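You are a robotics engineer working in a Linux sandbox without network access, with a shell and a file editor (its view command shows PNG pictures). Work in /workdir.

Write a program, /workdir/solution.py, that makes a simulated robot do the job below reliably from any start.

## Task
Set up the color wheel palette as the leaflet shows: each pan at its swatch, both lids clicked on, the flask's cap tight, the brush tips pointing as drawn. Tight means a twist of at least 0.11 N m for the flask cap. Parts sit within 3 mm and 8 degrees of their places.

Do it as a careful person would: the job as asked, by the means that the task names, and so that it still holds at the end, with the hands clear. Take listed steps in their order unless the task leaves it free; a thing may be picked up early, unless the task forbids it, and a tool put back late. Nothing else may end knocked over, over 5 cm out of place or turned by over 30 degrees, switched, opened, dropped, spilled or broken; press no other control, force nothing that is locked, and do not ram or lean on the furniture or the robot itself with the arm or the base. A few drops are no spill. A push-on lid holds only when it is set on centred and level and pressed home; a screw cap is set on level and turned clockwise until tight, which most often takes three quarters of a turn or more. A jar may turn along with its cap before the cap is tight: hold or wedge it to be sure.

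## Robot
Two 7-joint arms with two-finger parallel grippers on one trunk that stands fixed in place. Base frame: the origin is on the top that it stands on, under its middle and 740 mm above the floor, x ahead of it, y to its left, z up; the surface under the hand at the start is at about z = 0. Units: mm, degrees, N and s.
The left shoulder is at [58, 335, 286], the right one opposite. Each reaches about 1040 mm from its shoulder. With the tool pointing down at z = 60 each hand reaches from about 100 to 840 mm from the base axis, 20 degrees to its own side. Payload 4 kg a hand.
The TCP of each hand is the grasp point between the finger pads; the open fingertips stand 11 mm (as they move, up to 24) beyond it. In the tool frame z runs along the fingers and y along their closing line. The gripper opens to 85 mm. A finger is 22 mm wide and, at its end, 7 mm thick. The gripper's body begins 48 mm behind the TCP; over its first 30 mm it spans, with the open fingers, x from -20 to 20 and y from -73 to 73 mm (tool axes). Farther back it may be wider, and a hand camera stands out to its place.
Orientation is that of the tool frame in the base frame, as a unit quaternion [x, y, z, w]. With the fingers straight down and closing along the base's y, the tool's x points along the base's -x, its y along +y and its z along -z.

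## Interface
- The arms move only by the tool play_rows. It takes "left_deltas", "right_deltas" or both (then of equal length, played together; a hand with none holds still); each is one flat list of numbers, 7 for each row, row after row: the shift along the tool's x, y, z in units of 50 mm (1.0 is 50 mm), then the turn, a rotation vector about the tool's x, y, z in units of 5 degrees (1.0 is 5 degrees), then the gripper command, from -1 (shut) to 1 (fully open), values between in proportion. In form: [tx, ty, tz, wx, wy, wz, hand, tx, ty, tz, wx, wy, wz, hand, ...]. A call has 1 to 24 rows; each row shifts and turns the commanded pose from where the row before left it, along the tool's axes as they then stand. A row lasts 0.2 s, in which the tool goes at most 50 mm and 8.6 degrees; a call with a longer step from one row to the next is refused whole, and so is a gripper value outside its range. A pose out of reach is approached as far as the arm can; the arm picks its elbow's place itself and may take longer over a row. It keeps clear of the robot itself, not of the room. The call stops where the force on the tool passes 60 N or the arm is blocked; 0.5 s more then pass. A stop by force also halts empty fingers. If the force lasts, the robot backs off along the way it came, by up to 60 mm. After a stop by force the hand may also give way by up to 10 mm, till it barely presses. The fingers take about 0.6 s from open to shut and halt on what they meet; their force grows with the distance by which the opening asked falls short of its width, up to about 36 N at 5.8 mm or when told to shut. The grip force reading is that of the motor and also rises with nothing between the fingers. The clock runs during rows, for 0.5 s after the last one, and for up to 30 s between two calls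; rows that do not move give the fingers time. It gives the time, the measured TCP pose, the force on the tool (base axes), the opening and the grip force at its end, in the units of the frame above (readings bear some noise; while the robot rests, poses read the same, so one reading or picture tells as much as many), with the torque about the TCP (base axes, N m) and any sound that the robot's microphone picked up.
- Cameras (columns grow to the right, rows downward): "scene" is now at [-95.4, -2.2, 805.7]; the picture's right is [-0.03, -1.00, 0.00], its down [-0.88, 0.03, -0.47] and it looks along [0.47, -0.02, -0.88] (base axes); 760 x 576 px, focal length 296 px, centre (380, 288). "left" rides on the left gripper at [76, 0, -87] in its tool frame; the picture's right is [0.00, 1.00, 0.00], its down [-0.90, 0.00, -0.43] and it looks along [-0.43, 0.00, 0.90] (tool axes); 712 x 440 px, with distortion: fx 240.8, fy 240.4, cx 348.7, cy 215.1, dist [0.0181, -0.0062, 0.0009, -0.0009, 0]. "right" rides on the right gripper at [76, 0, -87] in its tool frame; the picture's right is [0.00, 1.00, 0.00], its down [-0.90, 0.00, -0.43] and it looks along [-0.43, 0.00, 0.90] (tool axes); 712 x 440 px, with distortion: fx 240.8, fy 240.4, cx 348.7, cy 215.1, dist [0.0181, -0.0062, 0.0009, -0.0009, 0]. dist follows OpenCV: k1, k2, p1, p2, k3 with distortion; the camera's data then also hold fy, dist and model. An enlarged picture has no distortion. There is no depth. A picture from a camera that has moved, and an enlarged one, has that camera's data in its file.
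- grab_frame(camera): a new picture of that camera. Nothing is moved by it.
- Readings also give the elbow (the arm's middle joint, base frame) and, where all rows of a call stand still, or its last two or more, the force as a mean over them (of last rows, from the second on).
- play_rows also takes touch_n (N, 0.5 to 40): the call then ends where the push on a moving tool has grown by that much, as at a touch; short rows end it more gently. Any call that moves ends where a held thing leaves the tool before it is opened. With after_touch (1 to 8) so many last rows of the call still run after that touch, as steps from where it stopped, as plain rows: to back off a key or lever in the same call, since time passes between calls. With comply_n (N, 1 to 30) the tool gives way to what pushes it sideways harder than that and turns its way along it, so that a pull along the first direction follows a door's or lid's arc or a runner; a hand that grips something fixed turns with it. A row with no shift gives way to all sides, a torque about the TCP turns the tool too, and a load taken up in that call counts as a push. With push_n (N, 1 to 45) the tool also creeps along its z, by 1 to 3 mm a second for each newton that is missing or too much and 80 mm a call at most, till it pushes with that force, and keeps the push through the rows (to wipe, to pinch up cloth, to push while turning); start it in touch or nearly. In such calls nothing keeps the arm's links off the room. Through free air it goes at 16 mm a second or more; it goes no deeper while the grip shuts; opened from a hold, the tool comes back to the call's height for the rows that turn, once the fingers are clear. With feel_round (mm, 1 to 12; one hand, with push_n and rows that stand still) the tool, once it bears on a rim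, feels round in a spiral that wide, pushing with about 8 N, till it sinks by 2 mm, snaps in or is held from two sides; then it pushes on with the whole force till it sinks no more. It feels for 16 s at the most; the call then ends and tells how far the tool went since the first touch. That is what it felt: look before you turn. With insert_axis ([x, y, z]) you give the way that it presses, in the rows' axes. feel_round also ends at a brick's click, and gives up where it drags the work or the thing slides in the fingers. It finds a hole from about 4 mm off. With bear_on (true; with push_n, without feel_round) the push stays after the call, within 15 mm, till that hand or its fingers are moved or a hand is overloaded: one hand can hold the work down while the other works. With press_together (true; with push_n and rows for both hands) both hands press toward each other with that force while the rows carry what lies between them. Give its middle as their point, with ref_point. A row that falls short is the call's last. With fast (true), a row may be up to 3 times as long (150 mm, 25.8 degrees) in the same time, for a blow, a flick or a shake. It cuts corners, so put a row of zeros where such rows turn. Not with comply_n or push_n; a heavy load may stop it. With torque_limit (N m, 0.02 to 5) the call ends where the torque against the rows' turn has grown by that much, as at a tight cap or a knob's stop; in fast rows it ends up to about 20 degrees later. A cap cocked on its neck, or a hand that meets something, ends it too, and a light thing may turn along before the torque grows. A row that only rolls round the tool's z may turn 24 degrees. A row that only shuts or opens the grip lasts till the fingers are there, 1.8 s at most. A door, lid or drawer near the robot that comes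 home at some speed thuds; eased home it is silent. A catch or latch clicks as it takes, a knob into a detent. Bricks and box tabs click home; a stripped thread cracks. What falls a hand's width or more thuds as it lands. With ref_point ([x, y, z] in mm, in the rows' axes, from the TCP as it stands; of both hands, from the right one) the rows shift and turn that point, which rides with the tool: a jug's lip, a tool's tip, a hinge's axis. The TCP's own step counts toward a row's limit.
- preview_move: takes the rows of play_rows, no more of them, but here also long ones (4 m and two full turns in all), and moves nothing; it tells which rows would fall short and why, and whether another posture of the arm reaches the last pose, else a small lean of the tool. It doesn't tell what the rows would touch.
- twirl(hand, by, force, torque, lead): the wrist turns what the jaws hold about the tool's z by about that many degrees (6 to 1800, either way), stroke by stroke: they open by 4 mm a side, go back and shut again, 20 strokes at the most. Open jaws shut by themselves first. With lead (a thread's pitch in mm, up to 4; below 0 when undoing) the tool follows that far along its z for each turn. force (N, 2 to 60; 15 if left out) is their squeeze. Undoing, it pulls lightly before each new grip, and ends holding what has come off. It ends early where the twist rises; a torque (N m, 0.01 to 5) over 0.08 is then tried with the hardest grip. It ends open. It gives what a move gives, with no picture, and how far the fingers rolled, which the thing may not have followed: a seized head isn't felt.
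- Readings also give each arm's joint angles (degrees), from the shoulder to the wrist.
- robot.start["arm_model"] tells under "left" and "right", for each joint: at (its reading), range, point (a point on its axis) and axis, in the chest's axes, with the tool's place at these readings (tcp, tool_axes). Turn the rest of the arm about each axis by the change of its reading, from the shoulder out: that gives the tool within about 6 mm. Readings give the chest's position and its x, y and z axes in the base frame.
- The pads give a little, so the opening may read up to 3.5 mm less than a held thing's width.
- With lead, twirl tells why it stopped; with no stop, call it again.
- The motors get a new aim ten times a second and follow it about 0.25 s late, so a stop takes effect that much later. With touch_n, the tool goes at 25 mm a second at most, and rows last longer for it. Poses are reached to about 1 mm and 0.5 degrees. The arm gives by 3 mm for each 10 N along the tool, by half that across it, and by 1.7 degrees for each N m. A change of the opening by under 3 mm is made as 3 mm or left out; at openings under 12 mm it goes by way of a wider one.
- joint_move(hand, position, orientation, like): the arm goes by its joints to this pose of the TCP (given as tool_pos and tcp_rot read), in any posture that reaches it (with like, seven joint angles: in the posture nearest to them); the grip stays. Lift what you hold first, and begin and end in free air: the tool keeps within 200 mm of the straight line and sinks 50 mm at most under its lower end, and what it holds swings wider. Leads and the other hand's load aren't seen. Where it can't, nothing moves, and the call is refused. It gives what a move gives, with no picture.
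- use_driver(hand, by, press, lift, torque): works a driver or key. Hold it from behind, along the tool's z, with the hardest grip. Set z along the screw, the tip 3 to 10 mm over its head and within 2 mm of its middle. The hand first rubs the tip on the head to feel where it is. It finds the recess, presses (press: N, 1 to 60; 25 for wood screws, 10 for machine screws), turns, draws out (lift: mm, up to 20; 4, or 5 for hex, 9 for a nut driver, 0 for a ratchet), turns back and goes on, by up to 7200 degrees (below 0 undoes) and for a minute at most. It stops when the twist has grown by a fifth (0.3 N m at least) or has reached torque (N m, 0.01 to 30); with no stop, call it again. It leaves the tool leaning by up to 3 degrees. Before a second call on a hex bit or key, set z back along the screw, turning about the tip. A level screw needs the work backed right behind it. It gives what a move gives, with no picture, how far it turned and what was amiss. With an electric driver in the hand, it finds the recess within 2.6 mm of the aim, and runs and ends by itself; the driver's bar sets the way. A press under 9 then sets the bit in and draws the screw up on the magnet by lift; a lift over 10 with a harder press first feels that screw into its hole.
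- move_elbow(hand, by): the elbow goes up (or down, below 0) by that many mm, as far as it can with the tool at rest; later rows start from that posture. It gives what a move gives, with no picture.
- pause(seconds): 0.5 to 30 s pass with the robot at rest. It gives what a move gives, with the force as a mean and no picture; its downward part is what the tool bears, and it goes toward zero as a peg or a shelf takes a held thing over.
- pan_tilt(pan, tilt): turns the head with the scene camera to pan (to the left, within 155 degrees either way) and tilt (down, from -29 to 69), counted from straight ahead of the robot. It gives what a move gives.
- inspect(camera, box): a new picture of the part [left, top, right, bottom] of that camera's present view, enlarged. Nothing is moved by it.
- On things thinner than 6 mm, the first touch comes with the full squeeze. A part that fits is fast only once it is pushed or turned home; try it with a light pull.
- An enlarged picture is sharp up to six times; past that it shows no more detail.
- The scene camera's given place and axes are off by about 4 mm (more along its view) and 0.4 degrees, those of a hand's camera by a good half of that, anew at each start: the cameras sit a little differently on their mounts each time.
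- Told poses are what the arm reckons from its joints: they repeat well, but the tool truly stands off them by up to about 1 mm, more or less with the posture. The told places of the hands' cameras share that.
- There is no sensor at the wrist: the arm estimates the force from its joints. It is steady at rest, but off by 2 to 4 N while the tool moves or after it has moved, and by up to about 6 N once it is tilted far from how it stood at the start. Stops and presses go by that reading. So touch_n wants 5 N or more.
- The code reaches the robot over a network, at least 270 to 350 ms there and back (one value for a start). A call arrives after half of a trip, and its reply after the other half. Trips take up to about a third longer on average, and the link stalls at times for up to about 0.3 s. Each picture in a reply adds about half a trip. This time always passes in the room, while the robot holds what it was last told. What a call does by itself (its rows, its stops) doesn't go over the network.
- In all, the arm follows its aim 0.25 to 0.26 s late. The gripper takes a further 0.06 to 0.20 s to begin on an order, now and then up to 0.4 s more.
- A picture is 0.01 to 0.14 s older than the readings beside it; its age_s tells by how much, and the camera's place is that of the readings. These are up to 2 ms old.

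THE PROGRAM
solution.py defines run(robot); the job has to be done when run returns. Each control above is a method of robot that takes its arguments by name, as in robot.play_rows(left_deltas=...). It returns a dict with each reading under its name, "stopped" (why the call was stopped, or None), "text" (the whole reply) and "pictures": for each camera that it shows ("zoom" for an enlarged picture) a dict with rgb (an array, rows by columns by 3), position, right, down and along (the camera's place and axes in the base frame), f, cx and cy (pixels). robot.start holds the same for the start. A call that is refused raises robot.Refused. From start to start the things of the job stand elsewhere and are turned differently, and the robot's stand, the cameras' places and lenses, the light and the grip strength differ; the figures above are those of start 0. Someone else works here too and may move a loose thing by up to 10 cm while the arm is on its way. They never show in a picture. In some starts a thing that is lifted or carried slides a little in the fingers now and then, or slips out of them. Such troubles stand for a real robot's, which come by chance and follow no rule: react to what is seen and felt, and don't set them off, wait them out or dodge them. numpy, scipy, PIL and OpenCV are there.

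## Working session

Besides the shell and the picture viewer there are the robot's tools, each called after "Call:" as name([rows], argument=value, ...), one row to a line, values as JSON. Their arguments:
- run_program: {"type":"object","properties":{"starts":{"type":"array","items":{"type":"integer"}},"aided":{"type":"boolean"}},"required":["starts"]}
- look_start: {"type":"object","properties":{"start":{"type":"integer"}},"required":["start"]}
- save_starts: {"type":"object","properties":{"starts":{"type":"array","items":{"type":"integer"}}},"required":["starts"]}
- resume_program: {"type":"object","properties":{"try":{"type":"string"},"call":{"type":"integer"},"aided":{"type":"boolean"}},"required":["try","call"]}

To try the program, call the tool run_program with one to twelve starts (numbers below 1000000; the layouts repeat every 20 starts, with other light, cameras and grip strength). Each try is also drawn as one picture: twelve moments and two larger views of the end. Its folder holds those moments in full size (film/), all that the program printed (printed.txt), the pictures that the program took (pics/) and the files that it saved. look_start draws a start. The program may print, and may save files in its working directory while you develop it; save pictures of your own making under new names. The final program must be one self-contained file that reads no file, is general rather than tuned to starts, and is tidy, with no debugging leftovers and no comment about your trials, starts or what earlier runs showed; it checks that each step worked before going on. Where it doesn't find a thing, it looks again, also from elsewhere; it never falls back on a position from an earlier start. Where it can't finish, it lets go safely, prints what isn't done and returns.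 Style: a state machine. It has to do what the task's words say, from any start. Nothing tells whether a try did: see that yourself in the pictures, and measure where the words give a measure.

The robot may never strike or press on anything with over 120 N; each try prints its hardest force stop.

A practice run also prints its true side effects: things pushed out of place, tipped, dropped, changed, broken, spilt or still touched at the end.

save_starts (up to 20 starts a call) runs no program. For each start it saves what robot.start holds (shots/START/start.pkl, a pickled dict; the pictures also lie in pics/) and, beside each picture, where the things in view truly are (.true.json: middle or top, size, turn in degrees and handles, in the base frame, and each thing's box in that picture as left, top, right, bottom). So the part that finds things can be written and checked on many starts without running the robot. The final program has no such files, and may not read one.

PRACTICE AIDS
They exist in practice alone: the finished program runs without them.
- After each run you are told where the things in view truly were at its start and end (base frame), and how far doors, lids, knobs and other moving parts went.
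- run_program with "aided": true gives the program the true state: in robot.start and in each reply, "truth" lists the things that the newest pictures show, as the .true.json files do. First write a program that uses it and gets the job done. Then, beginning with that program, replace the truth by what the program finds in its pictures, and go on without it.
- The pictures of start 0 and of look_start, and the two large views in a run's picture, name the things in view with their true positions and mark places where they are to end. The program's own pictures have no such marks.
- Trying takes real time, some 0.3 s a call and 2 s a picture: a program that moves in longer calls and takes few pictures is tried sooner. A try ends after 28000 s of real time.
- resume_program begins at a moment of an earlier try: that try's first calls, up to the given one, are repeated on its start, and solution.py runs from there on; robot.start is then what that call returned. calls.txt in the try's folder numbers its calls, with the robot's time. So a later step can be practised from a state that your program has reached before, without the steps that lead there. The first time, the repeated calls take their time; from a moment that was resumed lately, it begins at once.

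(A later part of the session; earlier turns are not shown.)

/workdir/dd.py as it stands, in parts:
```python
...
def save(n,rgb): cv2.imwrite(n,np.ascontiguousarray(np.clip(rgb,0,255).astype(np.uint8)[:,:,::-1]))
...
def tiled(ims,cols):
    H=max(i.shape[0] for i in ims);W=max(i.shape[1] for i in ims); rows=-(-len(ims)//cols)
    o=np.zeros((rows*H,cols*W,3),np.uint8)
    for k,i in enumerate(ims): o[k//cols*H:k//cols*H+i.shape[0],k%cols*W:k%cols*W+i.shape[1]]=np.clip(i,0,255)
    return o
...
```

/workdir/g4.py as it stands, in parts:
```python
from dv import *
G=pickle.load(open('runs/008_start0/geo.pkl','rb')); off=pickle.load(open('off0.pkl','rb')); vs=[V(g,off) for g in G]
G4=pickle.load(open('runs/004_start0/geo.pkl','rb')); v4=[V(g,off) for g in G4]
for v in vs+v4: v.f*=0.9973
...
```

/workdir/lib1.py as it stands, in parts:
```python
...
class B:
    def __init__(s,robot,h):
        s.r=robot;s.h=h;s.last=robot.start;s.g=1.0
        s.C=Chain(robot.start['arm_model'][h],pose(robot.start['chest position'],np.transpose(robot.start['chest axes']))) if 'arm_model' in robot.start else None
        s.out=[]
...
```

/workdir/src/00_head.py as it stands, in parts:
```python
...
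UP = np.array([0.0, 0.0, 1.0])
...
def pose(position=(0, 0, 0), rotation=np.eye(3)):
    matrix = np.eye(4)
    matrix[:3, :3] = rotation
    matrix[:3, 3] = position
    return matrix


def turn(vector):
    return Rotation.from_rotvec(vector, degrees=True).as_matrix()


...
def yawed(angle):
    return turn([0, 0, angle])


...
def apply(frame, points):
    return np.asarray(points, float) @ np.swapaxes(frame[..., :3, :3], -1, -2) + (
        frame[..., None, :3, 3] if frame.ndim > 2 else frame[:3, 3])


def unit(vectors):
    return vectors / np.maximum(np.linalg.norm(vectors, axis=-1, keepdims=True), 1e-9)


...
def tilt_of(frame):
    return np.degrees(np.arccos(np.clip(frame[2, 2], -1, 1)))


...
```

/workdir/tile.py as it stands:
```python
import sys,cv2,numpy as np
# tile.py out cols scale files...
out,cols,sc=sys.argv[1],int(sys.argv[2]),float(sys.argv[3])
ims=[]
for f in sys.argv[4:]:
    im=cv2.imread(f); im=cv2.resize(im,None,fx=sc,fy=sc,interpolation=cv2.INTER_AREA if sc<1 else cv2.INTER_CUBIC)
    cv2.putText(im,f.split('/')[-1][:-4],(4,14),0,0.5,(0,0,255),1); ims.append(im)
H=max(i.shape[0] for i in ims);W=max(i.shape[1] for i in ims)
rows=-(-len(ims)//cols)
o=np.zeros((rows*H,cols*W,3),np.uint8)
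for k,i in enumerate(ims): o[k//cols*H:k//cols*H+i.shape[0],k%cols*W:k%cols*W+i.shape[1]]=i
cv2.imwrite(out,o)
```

View /workdir/v/a.png

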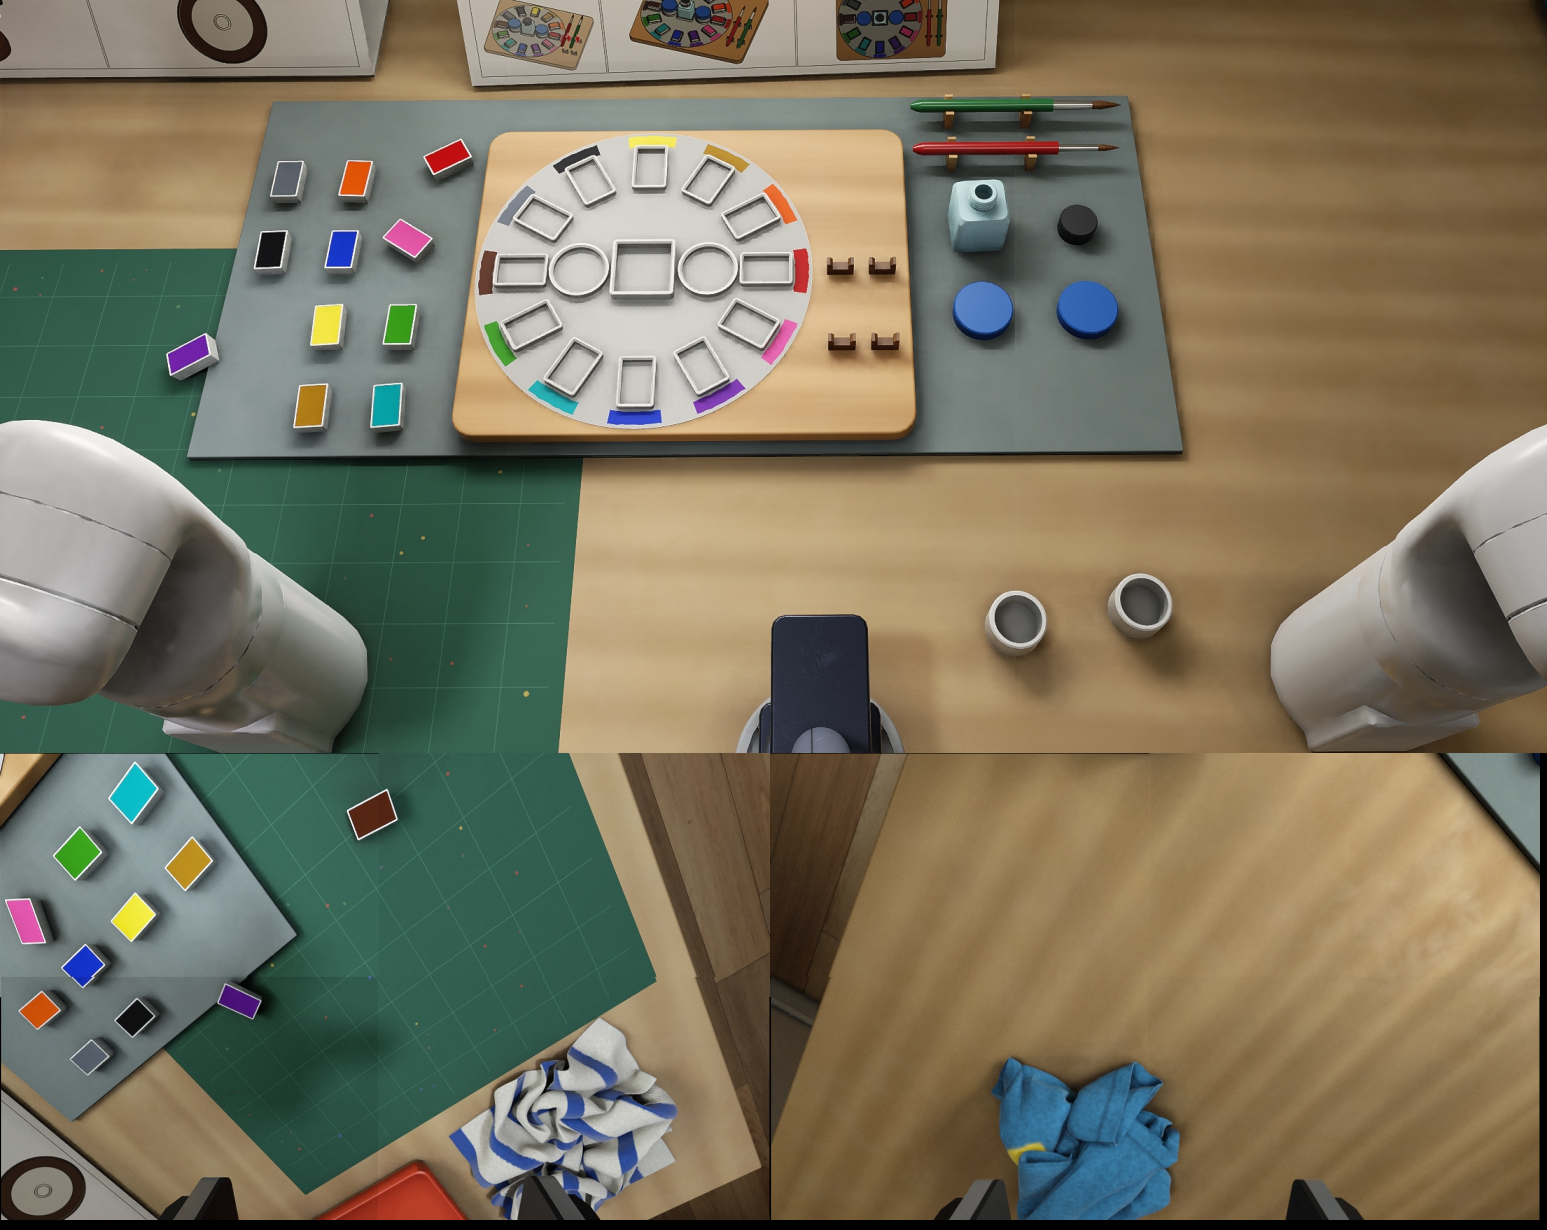

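```bash
cd /workdir && cat > src/10_shapes.py <<'E'


# ------------------------------------------------------------------ shapes

@dataclass
class Solid:
    """A block with rounded upright corners, standing on the origin of its frame."""
    frame: np.ndarray
    size: tuple
    corner: float = 0.0

    def at(self, frame):
        return Solid(frame @ self.frame, self.size, self.corner)

    def local(self, points):
        return apply(np.linalg.inv(self.frame), points) - UP * self.size[2] / 2

    def distance(self, points):
        beyond = np.abs(self.local(points)) - np.array(self.size) / 2
        across = np.linalg.norm(np.maximum(beyond[..., :2] + self.corner, 0), axis=-1) - self.corner
        return np.maximum(across, beyond[..., 2])

    def hides(self, eye, points):
        start, half = self.local(eye), np.array(self.size) / 2 + 0.4
        way = self.local(points) - start + 1e-9
        first, second = (-half - start) / way, (half - start) / way
        enters, leaves = np.minimum(first, second).max(-1), np.maximum(first, second).min(-1)
        return (enters < leaves) & (enters > 0) & (enters < 1)

    def skin(self, spacing):
        """Points all over its surface."""
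        lines = [np.linspace(-side / 2, side / 2, int(side / spacing) + 2) for side in self.size]
        points = np.array(list(itertools.product(*lines)))
        points = points[(np.abs(points) >= np.array(self.size) / 2).any(1)]
        core = np.array(self.size[:2]) / 2 - self.corner
        inner = np.clip(points[:, :2], -core, core)
        rest = points[:, :2] - inner
        points[:, :2] = inner + unit(rest) * np.abs(rest).max(1, keepdims=True)
        return apply(self.frame, points + UP * self.size[2] / 2)


def block(xs, ys, zs, corner=0.0):
    size = tuple(abs(high - low) for low, high in (xs, ys, zs))
    return Solid(pose([np.mean(xs), np.mean(ys), min(zs)]), size, corner)


def post(x, y, radius, zs):
    return block((x - radius, x + radius), (y - radius, y + radius), zs, radius)


# An edge shows while the cosine between its outward way and the way to the eye lies in its window.
ALWAYS, NEAR, FAR, CONTOUR = (-1, 1), (0.15, 1), (-1, -0.02), (-0.131, 0.131)
# Outward across an edge the picture gets whiter, gets darker, or changes in any way.
WHITER, DARKER, ANY = 1, -1, 0
EDGE = np.dtype([("point", float, 3), ("along", float, 3), ("out", float, 3),
                 ("change", float), ("window", float, 2)])


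def edges(points, along, out, change, window=ALWAYS):
    made = np.zeros(len(points), EDGE)
    made["point"], made["along"], made["out"] = points, along, out
    made["change"], made["window"] = change, window
    return made


def moved(model, frame):
    made = model.copy()
    made["point"] = apply(frame, model["point"])
    made["along"], made["out"] = (model[name] @ frame[:3, :3].T for name in ("along", "out"))
    return made


def spokes(angles):
    angles = np.radians(angles)
    return np.column_stack([np.cos(angles), np.sin(angles), 0 * angles])


def circle(radius, z, *look, angles=range(0, 360, 9)):
    out = spokes(angles)
    return edges(out * radius + UP * z, np.cross(UP, out), out, *look)


def rectangle(half_x, half_y, z, *look, corner=2.0, spacing=2.5):
    sides = []
    for out, (away, half) in zip(spokes([0, 90, 180, 270]), [(half_x, half_y), (half_y, half_x)] * 2):
        along = np.cross(UP, out)
        steps = np.linspace(corner - half, half - corner, int(2 * half / spacing))
        sides.append(edges(out * away + steps[:, None] * along + UP * z, along, out, *look))
    return np.concatenate(sides)


def barrel(radius, zs):
    """The two lines in which an upright cylinder ends for the eye."""
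    out = spokes(range(0, 360, 15))
    return np.concatenate([edges(out * radius + UP * z, UP, out, ANY, CONTOUR) for z in zs])


# ------------------------------------------------------------------ pictures

class View:
    """A picture without distortion, its camera's pose, and the solids that block its sight."""

    def __init__(self, tiles, mount=np.eye(4), blinds=()):
        first = tiles[0]
        axes = Rotation.from_matrix(np.transpose([first["right"], first["down"], first["along"]]))
        self.told = pose(first["position"], axes.as_matrix())
        self.frame, self.blinds, self.focal = self.told @ mount, list(blinds), first["f"]
        spans = np.array([(np.array([[0, 0], tile["rgb"].shape[1::-1]]) - (tile["cx"], tile["cy"]))
                          * self.focal / tile["f"] for tile in tiles])
        self.centre = -spans[:, 0].min(0) - 0.5
        self.size = np.round(spans[:, 1].max(0) - spans[:, 0].min(0)).astype(int)
        self.rgb = np.zeros((self.size[1], self.size[0], 3), np.uint8)
        for tile in tiles:
            scale = self.focal / tile["f"]
            offset = self.centre - scale * (np.array([tile["cx"], tile["cy"]]) - 0.5)
            cv2.warpAffine(np.ascontiguousarray(tile["rgb"]), np.column_stack([np.eye(2) * scale, offset]),
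                           self.size.tolist(), self.rgb, borderMode=cv2.BORDER_TRANSPARENT)

    @property
    def eye(self):
        return self.frame[:3, 3]

    def project(self, points):
        local = (points - self.eye) @ self.frame[:3, :3]
        return local[..., :2] / np.maximum(local[..., 2:], 1) * self.focal + self.centre

    def onto(self, pixels, z):
        """Where the pixels' rays meet the level z."""
        flat = (np.asarray(pixels) - self.centre) / self.focal
        rays = np.concatenate([flat, np.ones_like(flat[..., :1])], -1) @ self.frame[:3, :3].T
        return self.eye + rays * (z - self.eye[2]) / np.minimum(rays[..., 2:], -0.1)

    def grain(self, points):
        """The size of a pixel at the points."""
        return (points - self.eye) @ self.frame[:3, 2] / self.focal

    def sees(self, points, blinds=()):
        pixels = self.project(points)
        seen = ((pixels > 6) & (pixels < self.size - 7)).all(-1)
        for solid in [*self.blinds, *blinds]:
            seen &= ~solid.hides(self.eye, points)
        return seen

    def colours(self, points):
        pixels = self.project(points).reshape(-1, 2).astype(np.float32)
        padded = np.resize(pixels, (len(pixels) // 1024 + 1, 1024, 2))
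        found = cv2.remap(self.rgb, padded, None, cv2.INTER_LINEAR, borderMode=cv2.BORDER_REPLICATE)
        return found.reshape(-1, 3)[:len(pixels)].reshape(points.shape).astype(np.float32)

    def visible(self, model, frame, blinds=()):
        """The model's edges that show, and for each the way across it as the eye sees it."""
        model = moved(model, frame)
        toward = unit(self.eye - model["point"])
        facing = (toward * model["out"]).sum(1)
        shown = (facing >= model["window"][:, 0]) & (facing <= model["window"][:, 1])
        shown[shown] = self.sees(model["point"][shown], blinds)
        across = unit(np.cross(toward[shown], model["along"][shown]))
        return model[shown], across * np.sign((across * model["out"][shown]).sum(1, keepdims=True))

    def find_edges(self, model, across, reach):
        """How far across each edge the picture has it, and how clearly (0 to 1)."""
        grain = self.grain(model["point"])
        step = max(0.5 * np.median(grain), reach / 14)
        offsets = step * np.arange(-int(reach / step) - 4, int(reach / step) + 5)
        points = (model["point"][:, None, None] + offsets[:, None, None] * across[:, None, None]
                  + np.linspace(-0.8, 0.8, 5)[:, None] * model["along"][:, None, None])
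        profile = self.colours(points).mean(2)
        slope = 4 * ndimage.gaussian_filter1d(with_whiteness(profile), 1.3, axis=1, order=1)
        clarity = np.tanh(contrast(slope, model["change"][:, None]) / 80)
        peaks = (clarity[:, 1:-1] > clarity[:, :-2]) & (clarity[:, 1:-1] >= clarity[:, 2:])
        nearness = np.exp(-0.7 * (offsets[1:-1] / (reach + step)) ** 2) * (abs(offsets[1:-1]) < reach + step)
        best = np.argmax(peaks * np.sqrt(np.maximum(clarity[:, 1:-1], 0)) * nearness, axis=1)
        before, peak, after = (np.arctanh(0.999 * clarity[np.arange(len(best)), best + k]) for k in range(3))
        fine = np.clip(0.5 * (before - after) / np.minimum(before - 2 * peak + after, -1e-6), -1, 1)
        return offsets[best + 1] + step * fine, np.clip(8 * peak - 0.3, 0, 1) * (best > 0)


def with_whiteness(colours):
    return np.concatenate([colours, colours.min(-1, keepdims=True)], -1)


def contrast(step, change):
    """How much of a step in red, green, blue and whiteness is of the wanted sort."""
    return np.where(change == ANY, np.linalg.norm(step[..., :3], axis=-1) / 1.5, change * step[..., 3])


def nudged(frame, step, pivot):
    """The frame shifted by step[:3] and turned about the pivot by step[3:]."""
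    rotation = turn(step[..., 3:])
    result = np.tile(np.eye(4), step.shape[:-1] + (1, 1))
    result[..., :3, :3] = rotation @ frame[:3, :3]
    result[..., :3, 3] = rotation @ (frame[:3, 3] - pivot) + pivot + step[..., :3]
    return result


def equations(view, model, frame, reach, blinds):
    """For each edge that shows: its place, the way across, its miss, its weight, and if it agrees."""
    shown, across = view.visible(model, frame, blinds)
    if not len(shown):
        return np.zeros((0, 3)), np.zeros((0, 3)), np.zeros(0), np.zeros(0), np.zeros(0)
    miss, clarity = view.find_edges(shown, across, reach)
    noise = 0.1 + 0.4 * view.grain(shown["point"])
    weight = clarity / (noise ** 2 + 0.1 * reach ** 2) / (1 + (miss / (noise + 0.3 * reach)) ** 2) ** 2
    return shown["point"], across, miss, weight, clarity * (np.abs(miss) < 0.15 + 1.5 * noise)


def leverage(points, across, pivot):
    return np.hstack([across, np.radians(np.cross(points - pivot, across))])


def fit(model, views, guess, spread, reach=2.5, axes=np.eye(3), blinds=()):
    """The pose that lays the model's edges on the pictures', and the share of edges that agree.

    spread: how far the guess may be off along and about the given axes.
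    """
    frame, total = guess, np.zeros(6)
    basis = np.kron(np.eye(2), axes)
    stiffness = basis @ np.diag(1 / np.square(spread)) @ basis.T
    middle = model["point"].mean(0)
    for span in np.geomspace(reach, 0.5, 7):
        points, across, miss, weight, agree = map(np.concatenate, zip(*(
            equations(view, model, frame, span, blinds) for view in views)))
        if len(points) < 12:
            return guess, 0.0
        pivot = apply(frame, middle)
        effect = leverage(points, across, pivot)
        weighted = effect.T * weight / 3
        step = np.linalg.solve(weighted @ effect + stiffness, weighted @ miss - stiffness @ total)
        frame, total = nudged(frame, step, pivot), total + step
    return frame, agree.mean()


def best_guesses(model, view, guesses, count=1):
    """The guesses at which the model's edges meet most contrast."""
    model = model[::max(1, len(model) // 150)]
    points = apply(guesses, model["point"])
    along, out = (model[name] @ np.swapaxes(guesses[:, :3, :3], 1, 2) for name in ("along", "out"))
    toward = unit(view.eye - points)
    facing = (toward * out).sum(-1)
    shown = (facing >= model["window"][:, 0]) & (facing <= model["window"][:, 1]) & view.sees(points)
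    across = unit(np.cross(toward, along))
    across *= 0.7 * np.sign((across * out).sum(-1, keepdims=True))
    step = with_whiteness(view.colours(points + across)) - with_whiteness(view.colours(points - across))
    score = (np.tanh(contrast(step, model["change"]) / 40) * shown).sum(1) / (shown.sum(1) + 10)
    return guesses[np.argsort(-score)[:count]]
E
python3 tile.py v/a.png 3 0.72 runs/005_start0/pics/0{05,12,20,27,35,42,51,54,57,60,64,67}_zoom.png; cat e3.py | head -50
```

```text
def run(robot):
    b=Bot(robot); c0=robot.start['pictures']['left']; h='left'
    b.go('right',[380,-400,285],down())
    out=[]
    def hold(n,**k): return b.play(h,[[0,0,0,0,0,0,b.grip[h]]]*n,**k)
    def op(w): b.grip[h]=w/42.5-1
    def snap(box):
        z=robot.inspect(camera=h,box=box)['pictures']['zoom']; z['tcp']=b.pose(h)[0]; z['q']=b.last[h+'_tcp_rot']; z['w']=b.last[h+'_width']; out.append(z)
    # fingertip height against the opening, by touch on the mat
    b.go(h,[470,250,60],down())
    for w in (85,60,44,32,20,0):
        op(w); hold(4); snap([190,110,510,308])
        b.go(h,[470,250,38],down())
        r=b.go(h,[470,250,8],down(),step=2,touch_n=6); print(r['text'].split('\n')[0], r[h+'_grasp_force'])
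        hold(3)
        b.go(h,[470,250,50],down())
    op(32); b.go(h,[302,195,60],down()); hold(2); snap([240,120,460,256])
    b.go(h,[302,195,34.5],down(),step=10); hold(2); snap([240,200,460,336])
    op(0); r=hold(3); print(r[h+'_grasp_force']); snap([240,200,460,336])
    b.go(h,[302,195,70],down(),step=10); hold(2); snap([240,200,460,336])
    a=np.radians(120); t=np.array([341+88.4*np.cos(a),24.6+88.4*np.sin(a),0])
    b.go(h,t+[0,0,70],down(-60)); hold(2); snap([240,200,460,336])
    print(b.last['text'])
    b.go(h,t+[0,0,62],down(-60),step=10); hold(2); snap([240,200,460,336]); snap([0,0,712,440])
    r=b.go(h,t+[0,0,45],down(-60),step=2,touch_n=6); print(r['text']); hold(2); snap([240,200,460,336])
    op(28); hold(2); snap([240,200,460,336])
    b.go(h,t+[0,0,90],down(-60),step=10); hold(2); snap([240,120,460,256])
    r=robot.grab_frame(camera='scene')
    for t in r['truth']: 
        if 'sap' in t['name']: print(t)
    pickle.dump(out,open('geo.pkl','wb'))
```

View /workdir/v/a.png

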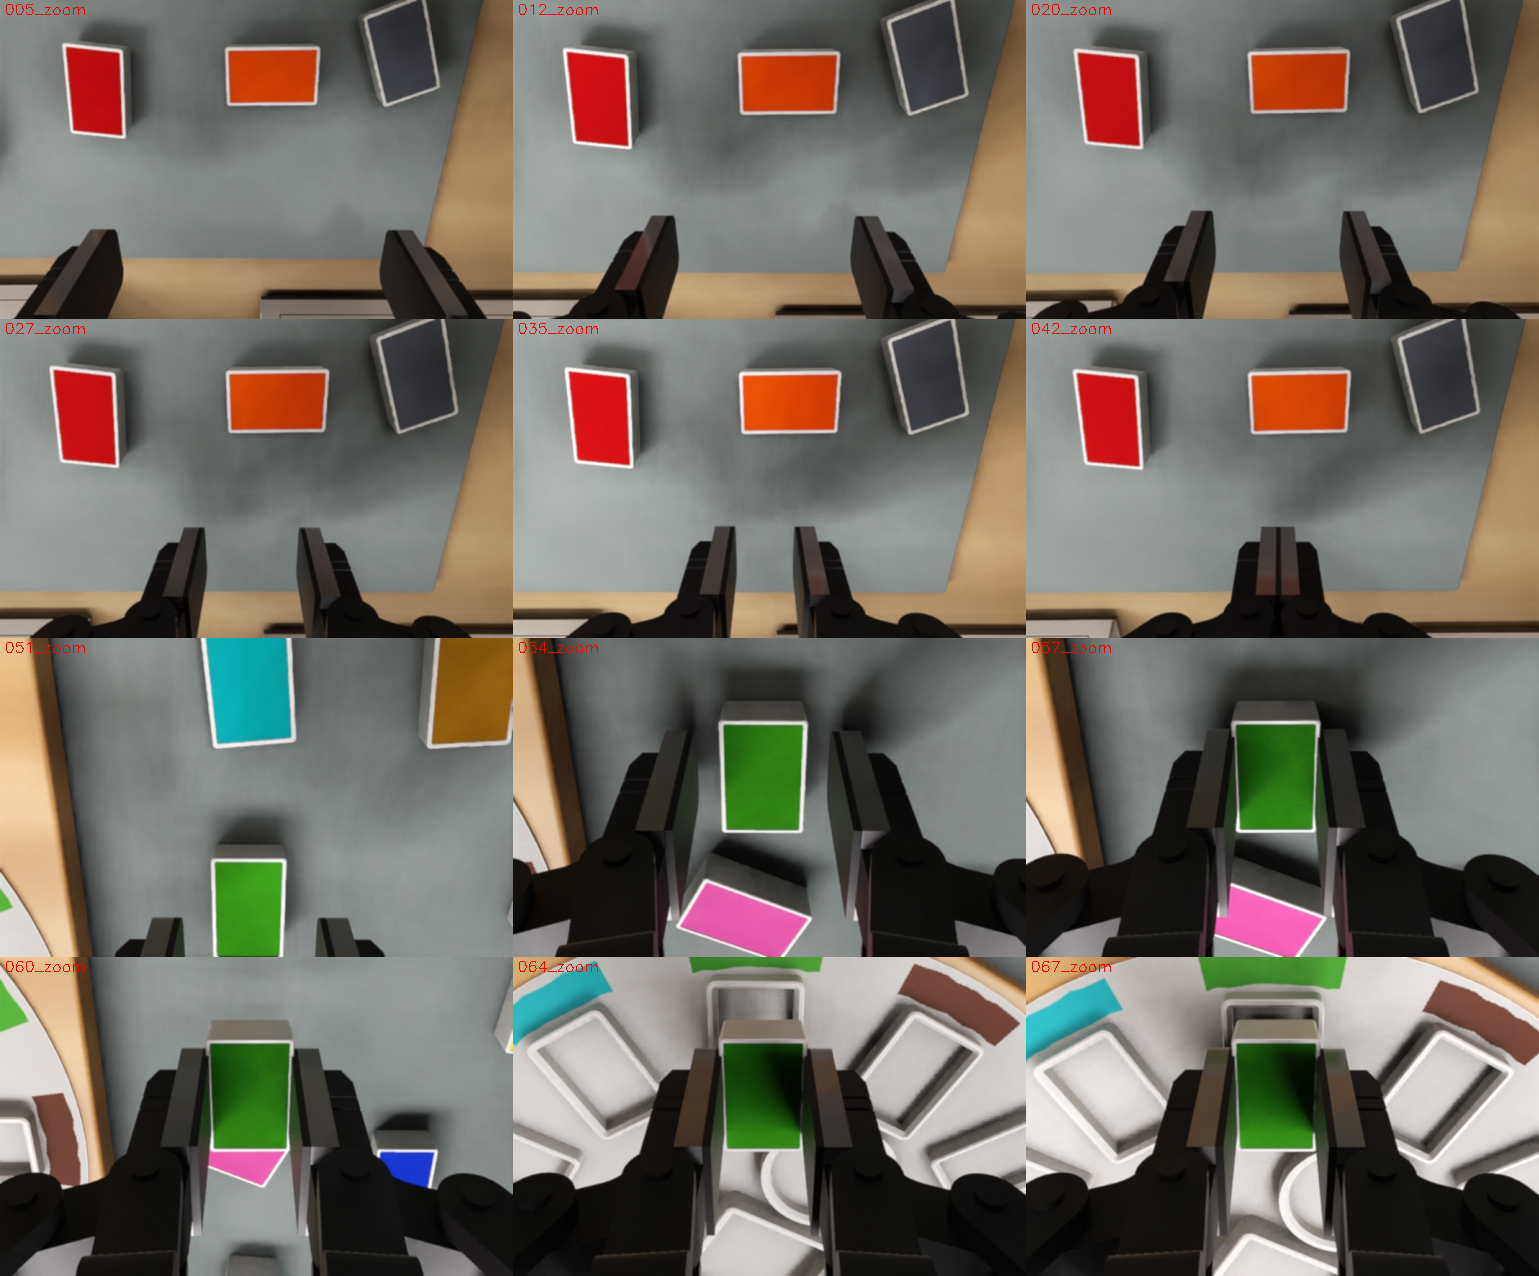

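```bash
cd /workdir && cat > m1.py <<'E'
from dd import *
for f in ('00_head','10_shapes'): exec(open(f'src/{f}.py').read())
off=pickle.load(open('off0.pkl','rb')); M=pose(off[:3],turn(off[3:]))
def tip(w): return float(np.interp(w,[0,20,32,44,60,85],[23.9,24,23.2,21.8,18.5,10.7]))
def fingers(w):
    e=tip(w); o=[]
    for s in (-1,1): o+=[block((-11,11),(s*w/2,s*(w/2+7)),(e-38,e)),block((-11,11),(s*(w/2+3),s*(w/2+14)),(e-38,e-7)),block((-14,14),(s*w/2,s*(w/2+34)),(-48,e-35))]
    return o
def overlay(v,model,T,sc=2,half=230):
    sh,_=v.visible(model,T); im=cv2.resize(v.rgb,None,fx=sc,fy=sc,interpolation=cv2.INTER_CUBIC)
    U=(v.project(sh['point'])+.5)*sc-.5
    for u in U: cv2.circle(im,tuple(np.round(u*16).astype(int)),16,(255,0,0),-1,cv2.LINE_AA,4)
    c=np.round((U.min(0)+U.max(0))/2).astype(int); im=np.pad(im,((half,half),(half,half),(0,0)))
    return im[c[1]:c[1]+2*half,c[0]:c[0]+2*half]
def report(v,groups,T):
    s=''
    for k,g in groups.items():
        sh,ac=v.visible(g,T)
        if len(sh): m,c=v.find_edges(sh,ac,0.8); s+=' %s %.2f±%.2f(%.1f)'%(k,np.median(m[c>.3]) if (c>.3).any() else 9,m[c>.3].std() if (c>.3).any() else 9,c.mean())
    return s
if __name__=='__main__':
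  G=pickle.load(open('runs/009_start0/geo.pkl','rb'))
  V=[View([g],M,[s.at(g['T']) for s in fingers(g['w'])]) for g in G]
  cup=dict(inn=circle(14.9,24,WHITER),far=circle(18,23,ANY,FAR),foot=circle(18,1,ANY,NEAR),bar=barrel(18,[4,8,12,16,20]),top=circle(17.05,24,DARKER,NEAR))
  lid=dict(far=circle(21,8.5,ANY,FAR),foot=circle(21,0.3,ANY,NEAR),bar=barrel(21,[3,6]),top=circle(19.9,9.5,ANY,NEAR))
  cap=dict(far=circle(13.8,12.7,ANY,FAR),foot=circle(13.8,0.3,ANY,NEAR),bar=barrel(13.8,[3,6,9]),top=circle(13.0,13.5,ANY,NEAR))
  fl=dict(inn=circle(6.4,53,WHITER),neck=circle(9.6,52.4,ANY,FAR),far=rectangle(19,19,39,ANY,FAR,corner=5),foot=rectangle(19,19,1,ANY,NEAR,corner=5),sh=rectangle(17,17,42,ANY,NEAR,corner=5),
     bar=np.concatenate([moved(barrel(4,range(5,38,4))[np.tile(np.arange(24),9)<=6],pose(rotation=yawed(a))@pose([15,15,0])) for a in range(0,360,90)]))
  out=[]
  for name,g,i,p,yaw in (('cup',cup,0,[240.4,-219.7,6],0),('cup',cup,1,[240.4,-219.7,6],0),('cup',cup,3,[341,-21.8,22.6],0),('cup',cup,4,[341,-21.8,22.6],0),('lid',lid,5,[314,-219.2,6],0),('lid',lid,6,[314,-219.2,6],0),('lid',lid,10,[341,-21.8,41],0),
     ('fl',fl,11,[383.4,-219.6,6],-87),('fl',fl,12,[384,-219.6,6],-87),('fl',fl,15,[341,24.6,22.6],0),('cap',cap,16,[374.7,-319.9,6],0),('cap',cap,17,[374.7,-319.9,6],0),('cap',cap,20,[341,24.6,66],0),('cap',cap,21,[341,24.6,66],0)):
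    model=np.concatenate(list(g.values())); T0=pose(p,yawed(yaw))
    T,q=fit(model,[V[i]],T0,[3,3,.01 if p[2]<30 else 3,.01,.01,3]); print(name,i,T[:3,3],'%.2f'%q,report(V[i],g,T)); out.append(overlay(V[i],model,T,1,190))
    T,q=fit(model,[V[i]],T,[3,3,5,10,10,3]); print('     free',T[:3,3],'%.2f'%q,'tilt %.1f'%tilt_of(T))
  save('v/a.png',tiled(out,4))
E
python3 m1.py
```

```text
cup 0 [ 241.08 -218.92    6.  ] 0.93  inn -0.10±0.02(1.0) far -0.10±0.02(1.0) foot -0.13±0.01(1.0) bar 0.05±0.32(1.0) top -0.13±0.01(1.0)
     free [ 241.24 -218.82    5.37] 0.92 tilt 0.1
cup 1 [ 241.   -219.09    6.  ] 0.92  inn -0.13±0.04(1.0) far -0.11±0.02(1.0) foot -0.16±0.01(1.0) bar 0.00±0.28(0.9) top -0.12±0.01(1.0)
     free [ 241.26 -219.02    5.23] 0.93 tilt 0.3
cup 3 [341.41 -22.18  22.6 ] 0.73  inn 0.01±0.08(0.8) far -0.04±0.24(1.0) foot 0.07±0.32(1.0) bar 0.20±0.24(0.9) top -0.02±0.00(0.1)
     free [341.44 -21.39  23.37] 0.74 tilt 1.4
cup 4 [340.82 -21.24  22.6 ] 0.47  bar 0.06±0.44(0.7)
     free [340.68 -22.41  22.62] 0.46 tilt 5.0
lid 5 [ 314.43 -218.66    6.  ] 0.61  far 0.41±0.35(1.0) foot 0.37±0.11(0.9) bar 0.23±0.27(0.9) top -0.08±0.15(0.7)
     free [ 314.76 -218.81    5.82] 0.85 tilt 4.8
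lid 6 [ 314.4  -218.29    6.  ] 0.33  far 0.41±0.44(0.7) foot 0.07±0.32(1.0) bar -0.52±0.36(1.0) top -0.30±0.50(0.8)
     free [ 315.2  -217.83    6.23] 0.89 tilt 4.6
lid 10 [341.45 -20.48  41.6 ] 0.75  foot 0.10±0.19(1.0) bar -0.17±0.33(1.0) top -0.17±0.05(0.7)
     free [341.2  -20.52  42.54] 0.84 tilt 6.6
fl 11 [ 384.37 -218.78    6.  ] 0.83  inn -0.06±0.04(1.0) neck -0.12±0.15(1.0) far -0.23±0.34(0.9) foot -0.02±0.02(1.0) sh -0.01±0.01(0.2) bar -0.22±0.25(0.9)
     free [ 384.57 -219.19    4.93] 0.83 tilt 0.6
fl 12 [ 384.84 -218.83    6.  ] 0.80  inn -0.07±0.08(1.0) neck -0.17±0.15(1.0) far 0.19±0.40(0.8) foot -0.06±0.03(1.0) sh 0.03±0.12(0.4) bar -0.22±0.08(0.8)
     free [ 385.04 -219.29    5.01] 0.82 tilt 0.4
fl 15 [341.07  25.01  22.6 ] 0.95  inn -0.01±0.04(1.0) far 0.09±0.27(1.0) foot -0.08±0.06(1.0) sh 0.17±0.06(1.0) bar -0.02±0.19(1.0)
     free [341.21  25.04  23.08] 0.96 tilt 0.3
cap 16 [ 374.28 -320.22    6.  ] 0.82  far -0.15±0.14(0.9) foot 0.01±0.09(1.0) bar 0.24±0.41(1.0) top -0.15±0.03(0.7)
     free [ 374.23 -320.21    5.81] 0.80 tilt 0.9
cap 17 [ 374.79 -320.86    6.  ] 0.85  far 0.01±0.11(1.0) foot 0.09±0.11(0.9) bar 0.30±0.13(0.9) top -0.10±0.06(0.8)
     free [ 374.72 -320.29    6.63] 0.88 tilt 0.9
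cap 20 [340.46  22.59  69.81] 0.65  far 0.26±0.32(1.0) foot 0.07±0.43(0.9) bar -0.08±0.15(1.0) top 0.18±0.16(0.8)
     free [340.58  24.91  68.47] 0.88 tilt 4.6
cap 21 [340.76  24.5   68.06] 0.97  foot -0.03±0.27(1.0) bar 0.16±0.07(1.0) top -0.01±0.04(1.0)
     free [340.79  24.02  69.7 ] 0.97 tilt 0.5
```

View /workdir/v/a.png

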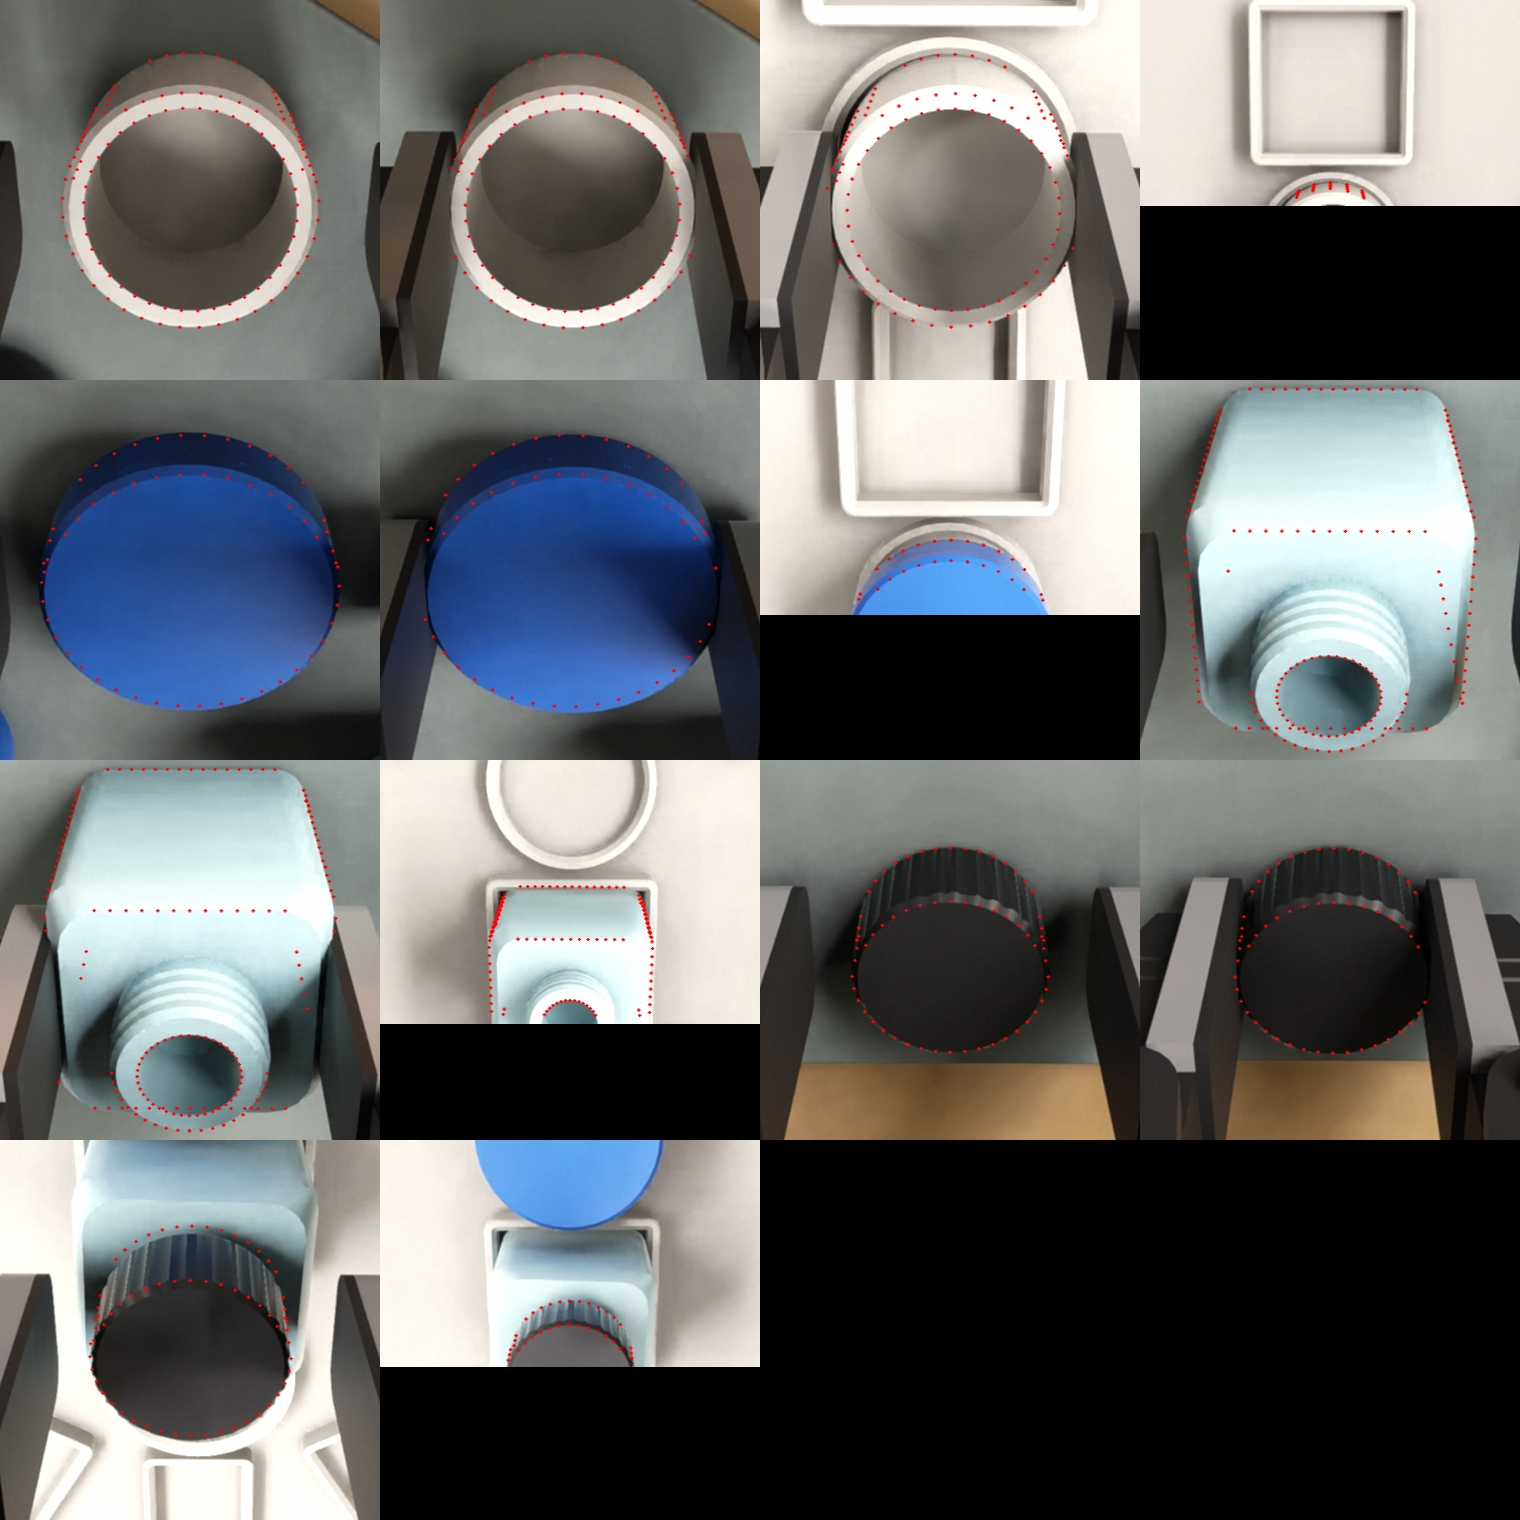

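```bash
cd /workdir && python3 - <<'E'
s=open('src/10_shapes.py').read()
a=s.index('    def visible(self'); b=s.index('    def find_edges')
s=s[:a]+'''    def visible(self, model, frames, blinds=()):
        """The edges' points and ways along and across, as the eye sees them, and which show."""
        points = apply(frames, model["point"])
        along, out = (model[name] @ np.swapaxes(frames[..., :3, :3], -1, -2) for name in ("along", "out"))
        across = unit(np.cross(self.eye - points, along))
        facing = (np.cross(along, across) * out).sum(-1)
        shown = (facing >= model["window"][:, 0]) & (facing <= model["window"][:, 1])
        shown[shown] = self.sees(points[shown], blinds)
        return points, along, across * np.sign((across * out).sum(-1, keepdims=True)), shown

'''+s[b:]
a=s.index('    def find_edges'); b=s.index('        slope = 4')
s=s[:a]+'''    def find_edges(self, points, along, across, change, reach):
        """How far across each edge the picture has it, and how clearly (0 to 1)."""
        step = max(0.5 * np.median(self.grain(points)), reach / 14)
        offsets = step * np.arange(-int(reach / step) - 4, int(reach / step) + 5)
        profile = self.colours(points[:, None, None] + offsets[:, None, None] * across[:, None, None]
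                               + np.linspace(-0.8, 0.8, 5)[:, None] * along[:, None, None]).mean(2)
'''+s[b:]
s=s.replace('contrast(slope, model["change"][:, None])','contrast(slope, change[:, None])')
a=s.index('def equations'); b=s.index('def leverage')
s=s[:a]+'''def equations(view, model, frame, reach, blinds=()):
    """For each edge that shows: its place, the way across, its miss, its weight, and if it agrees."""
    points, along, across, shown = view.visible(model, frame, blinds)
    points, along, across = points[shown], along[shown], across[shown]
    if not shown.any():
        return points, across, *np.zeros((3, 0))
    miss, clarity = view.find_edges(points, along, across, model["change"][shown], reach)
    noise = 0.1 + 0.4 * view.grain(points)
    weight = clarity / (noise ** 2 + 0.1 * reach ** 2) / (1 + (miss / (noise + 0.3 * reach)) ** 2) ** 2
    return points, across, miss, weight, clarity * (np.abs(miss) < 0.15 + 1.5 * noise)


'''+s[b:]
a=s.index('def best_guesses')
s=s[:a]+'''def best_guess(model, view, guesses, blinds=()):
    """The guess at which the model's edges meet most contrast."""
    points, _, across, shown = view.visible(model, guesses, blinds)
    step = (with_whiteness(view.colours(points + 0.7 * across))
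            - with_whiteness(view.colours(points - 0.7 * across)))
    score = (np.tanh(contrast(step, model["change"]) / 40) * shown).sum(1) / (shown.sum(1) + 10)
    return guesses[np.argmax(score)]


def tries(frame, pivot, *spans, axes=np.eye(3)):
    """The frame nudged by every mix of the six spans' steps, along and about the axes."""
    steps = np.array(list(itertools.product(*spans)), float)
    return nudged(frame, steps @ np.kron(np.eye(2), axes.T), pivot)
'''
s=s.replace('''def barrel(radius, zs):
    """The two lines in which an upright cylinder ends for the eye."""
    out = spokes(range(0, 360, 15))''','''def barrel(radius, zs, angles=range(0, 360, 15)):
    """The lines in which an upright cylinder ends for the eye."""
    out = spokes(angles)''')
open('src/10_shapes.py','w').write(s)
s=open('m1.py').read()
s=s.replace("sh,_=v.visible(model,T);","P,_,_,sh=v.visible(model,T);").replace("v.project(sh['point'])","v.project(P[sh])")
s=s.replace("""sh,ac=v.visible(g,T)
        if len(sh): m,c=v.find_edges(sh,ac,0.8);""","""P,al,ac,sh=v.visible(g,T)
        if sh.any(): m,c=v.find_edges(P[sh],al[sh],ac[sh],g['change'][sh],0.8);""")
s=s.replace("circle(21,8.5,ANY,FAR),foot=circle(21,0.3","circle(21,9.9,ANY,FAR),foot=circle(21,0.").replace("circle(19.9,9.5","circle(19.9,11")
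s=s.replace("T0=pose(p,yawed(yaw))","T0=pose(np.array(p)-[0,0,.7*(p[2]<7)],yawed(yaw))")
s=s.replace("far=rectangle(19,19,39,ANY,FAR,corner=5)","far=rectangle(19,19,39,ANY,(-.55,-.02),corner=5),far2=rectangle(17,17,42,ANY,(-1,-.55),corner=5)").replace("barrel(4,range(5,38,4))[np.tile(np.arange(24),9)<=6]","barrel(4.5,range(5,38,4),range(0,91,15))").replace("pose([15,15,0])","pose([14.5,14.5,0])")
open('m1.py','w').write(s)
E
python3 m1.py
```

```text
cup 0 [ 241.31 -218.79    5.3 ] 1.00  inn -0.02±0.02(1.0) far 0.01±0.02(1.0) foot -0.00±0.01(1.0) bar 0.08±0.14(1.0) top -0.04±0.01(1.0)
     free [ 241.28 -218.69    5.25] 1.00 tilt 0.3
cup 1 [ 241.21 -218.94    5.3 ] 0.99  inn -0.04±0.03(1.0) far -0.00±0.02(1.0) foot -0.03±0.01(1.0) bar 0.01±0.13(1.0) top -0.04±0.01(1.0)
     free [ 241.29 -218.91    5.13] 0.99 tilt 0.1
cup 3 [341.44 -22.2   22.6 ] 0.77  inn 0.01±0.07(0.8) far -0.03±0.19(1.0) foot 0.03±0.29(1.0) bar 0.19±0.07(1.0) top 0.01±0.00(0.1)
     free [341.58 -21.14  23.58] 0.75 tilt 1.9
cup 4 [341.  -21.8  22.6] 0.00 Traceback (most recent call last):
  File "/workdir/m1.py", line 33, in <module>
    T,q=fit(model,[V[i]],T0,[3,3,.01 if p[2]<30 else 3,.01,.01,3]); print(name,i,T[:3,3],'%.2f'%q,report(V[i],g,T)); out.append(overlay(V[i],model,T,1,190))
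                                                                                                                                ~~~~~~~^^^^^^^^^^^^^^^^^^^^
  File "/workdir/m1.py", line 13, in overlay
    c=np.round((U.min(0)+U.max(0))/2).astype(int); im=np.pad(im,((half,half),(half,half),(0,0)))
                ~~~~~^^^
    return umr_minimum(a, axis, None, out, keepdims, initial, where)
ValueError: zero-size array to reduction operation minimum which has no identity
```

```bash
cd /workdir && sed -i "s/('cup',cup,4,\[341,-21.8,22.6\],0),//" m1.py && python3 m1.py | tail -n +7 && cat > m2.py <<'E'
from m1 import *
G=pickle.load(open('runs/004_start0/geo.pkl','rb')); print(len(G))
V=[View([g],M) for g in G]
pan=dict(paint=rectangle(15,9,11,WHITER),top=rectangle(16,10,11,DARKER),foot=rectangle(16,10,0,ANY,NEAR)); model=np.concatenate(list(pan.values()))
G=pickle.load(open('runs/005_start0/geo.pkl','rb')); V=[View([g],M,[s.at(pose(g['tcp'],Rotation.from_quat(g['q']).as_matrix())) for s in fingers(g['w'])]) for g in G]
for i,p,y in ((0,[426,195,6],-6),(0,[420,257,6],91),(0,[412,301,6],-159),(6,[302,195,6],0),(7,[302,195,6],0),(8,[302,195,6],0)):
    T=best_guess(model,V[i],tries(pose(p,yawed(y)),p,range(-5,6),range(-5,6),[0],[0],[0],[0]))
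    T,q=fit(model,[V[i]],T,[3,3,5,10,10,3]); print(i,T[:3,3],'%.2f tilt %.1f'%(q,tilt_of(T)),report(V[i],pan,T))
E
python3 m2.py
```

```text
lid 5 [ 314.29 -218.82    5.3 ] 0.90  far 0.12±0.17(1.0) foot -0.02±0.06(0.9) bar 0.17±0.07(0.9) top 0.25±0.02(0.7)
     free [ 314.31 -218.75    5.42] 0.90 tilt 0.9
lid 6 [ 315.08 -217.96    5.3 ] 0.93  far 0.14±0.21(1.0) foot -0.01±0.06(1.0) bar 0.01±0.19(1.0) top 0.21±0.05(0.8)
     free [ 315.4  -218.07    5.03] 0.91 tilt 1.4
lid 10 [341.24 -20.64  40.6 ] 0.84  foot -0.11±0.23(1.0) top 0.06±0.06(0.7)
     free [341.38 -20.66  41.33] 0.84 tilt 1.3
fl 11 [ 384.41 -219.25    5.3 ] 0.88  inn 0.01±0.07(1.0) neck 0.04±0.15(1.0) far -0.12±0.09(1.0) far2 -0.00±0.22(0.8) foot 0.14±0.03(1.0) sh 0.02±0.01(0.2) bar -0.00±0.03(1.0)
     free [ 384.48 -219.13    5.06] 0.88 tilt 0.5
fl 12 [ 384.9  -219.27    5.3 ] 0.87  inn 0.00±0.07(1.0) neck 0.00±0.14(1.0) far -0.13±0.17(1.0) far2 0.00±0.31(0.8) foot 0.08±0.02(1.0) sh 0.02±0.11(0.4) bar -0.01±0.02(1.0)
     free [ 385.   -219.19    5.21] 0.88 tilt 0.3
fl 15 [341.07  25.01  22.6 ] 0.99  inn -0.02±0.04(1.0) far 0.09±0.28(1.0) foot -0.08±0.04(1.0) sh 0.17±0.07(1.0) bar -0.01±0.18(1.0)
     free [341.22  25.09  23.32] 0.99 tilt 0.3
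cap 16 [ 374.3  -320.69    5.3 ] 0.85  far -0.05±0.25(0.9) foot 0.08±0.09(1.0) bar 0.34±0.21(1.0) top -0.13±0.04(0.8)
     free [ 374.26 -320.27    5.72] 0.84 tilt 0.8
cap 17 [ 374.79 -321.34    5.3 ] 0.84  far 0.12±0.13(1.0) foot 0.17±0.11(0.9) bar 0.29±0.51(0.8) top -0.06±0.07(0.8)
     free [ 374.79 -320.4     6.49] 0.88 tilt 0.8
cap 20 [340.41  22.59  69.83] 0.63  far 0.23±0.31(1.0) foot 0.06±0.44(0.9) bar -0.12±0.26(1.0) top 0.22±0.17(0.8)
     free [340.59  24.98  68.38] 0.85 tilt 4.6
cap 21 [340.72  24.83  67.13] 0.96  foot -0.01±0.28(1.0) bar 0.10±0.20(1.0) top -0.00±0.02(1.0)
     free [340.57  24.97  66.51] 0.90 tilt 0.5
18
0 [425.27 197.02   2.29] 0.53 tilt 3.0  paint -0.09±0.03(0.6) top 0.08±0.05(0.6) foot -0.10±0.09(0.3)
0 [424.14 256.61  -0.89] 1.00 tilt 1.7  paint -0.11±0.03(1.0) top 0.08±0.05(1.0)
0 [416.65 301.92  -2.75] 1.00 tilt 2.9  paint -0.10±0.07(1.0) top 0.03±0.10(1.0) foot -0.07±0.02(1.0)
6 [307.52 194.01  -0.4 ] 1.00 tilt 4.0  paint -0.07±0.04(1.0) top 0.02±0.05(1.0) foot -0.02±0.01(1.0)
7 [306.31 194.54  -0.71] 0.91 tilt 0.5  paint -0.03±0.04(1.0) top -0.01±0.03(1.0) foot -0.70±0.02(1.0)
8 [301.   194.04   5.85] 0.85 tilt 4.4  paint 0.06±0.05(1.0) top -0.05±0.15(1.0) foot 9.00±9.00(0.0)
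```

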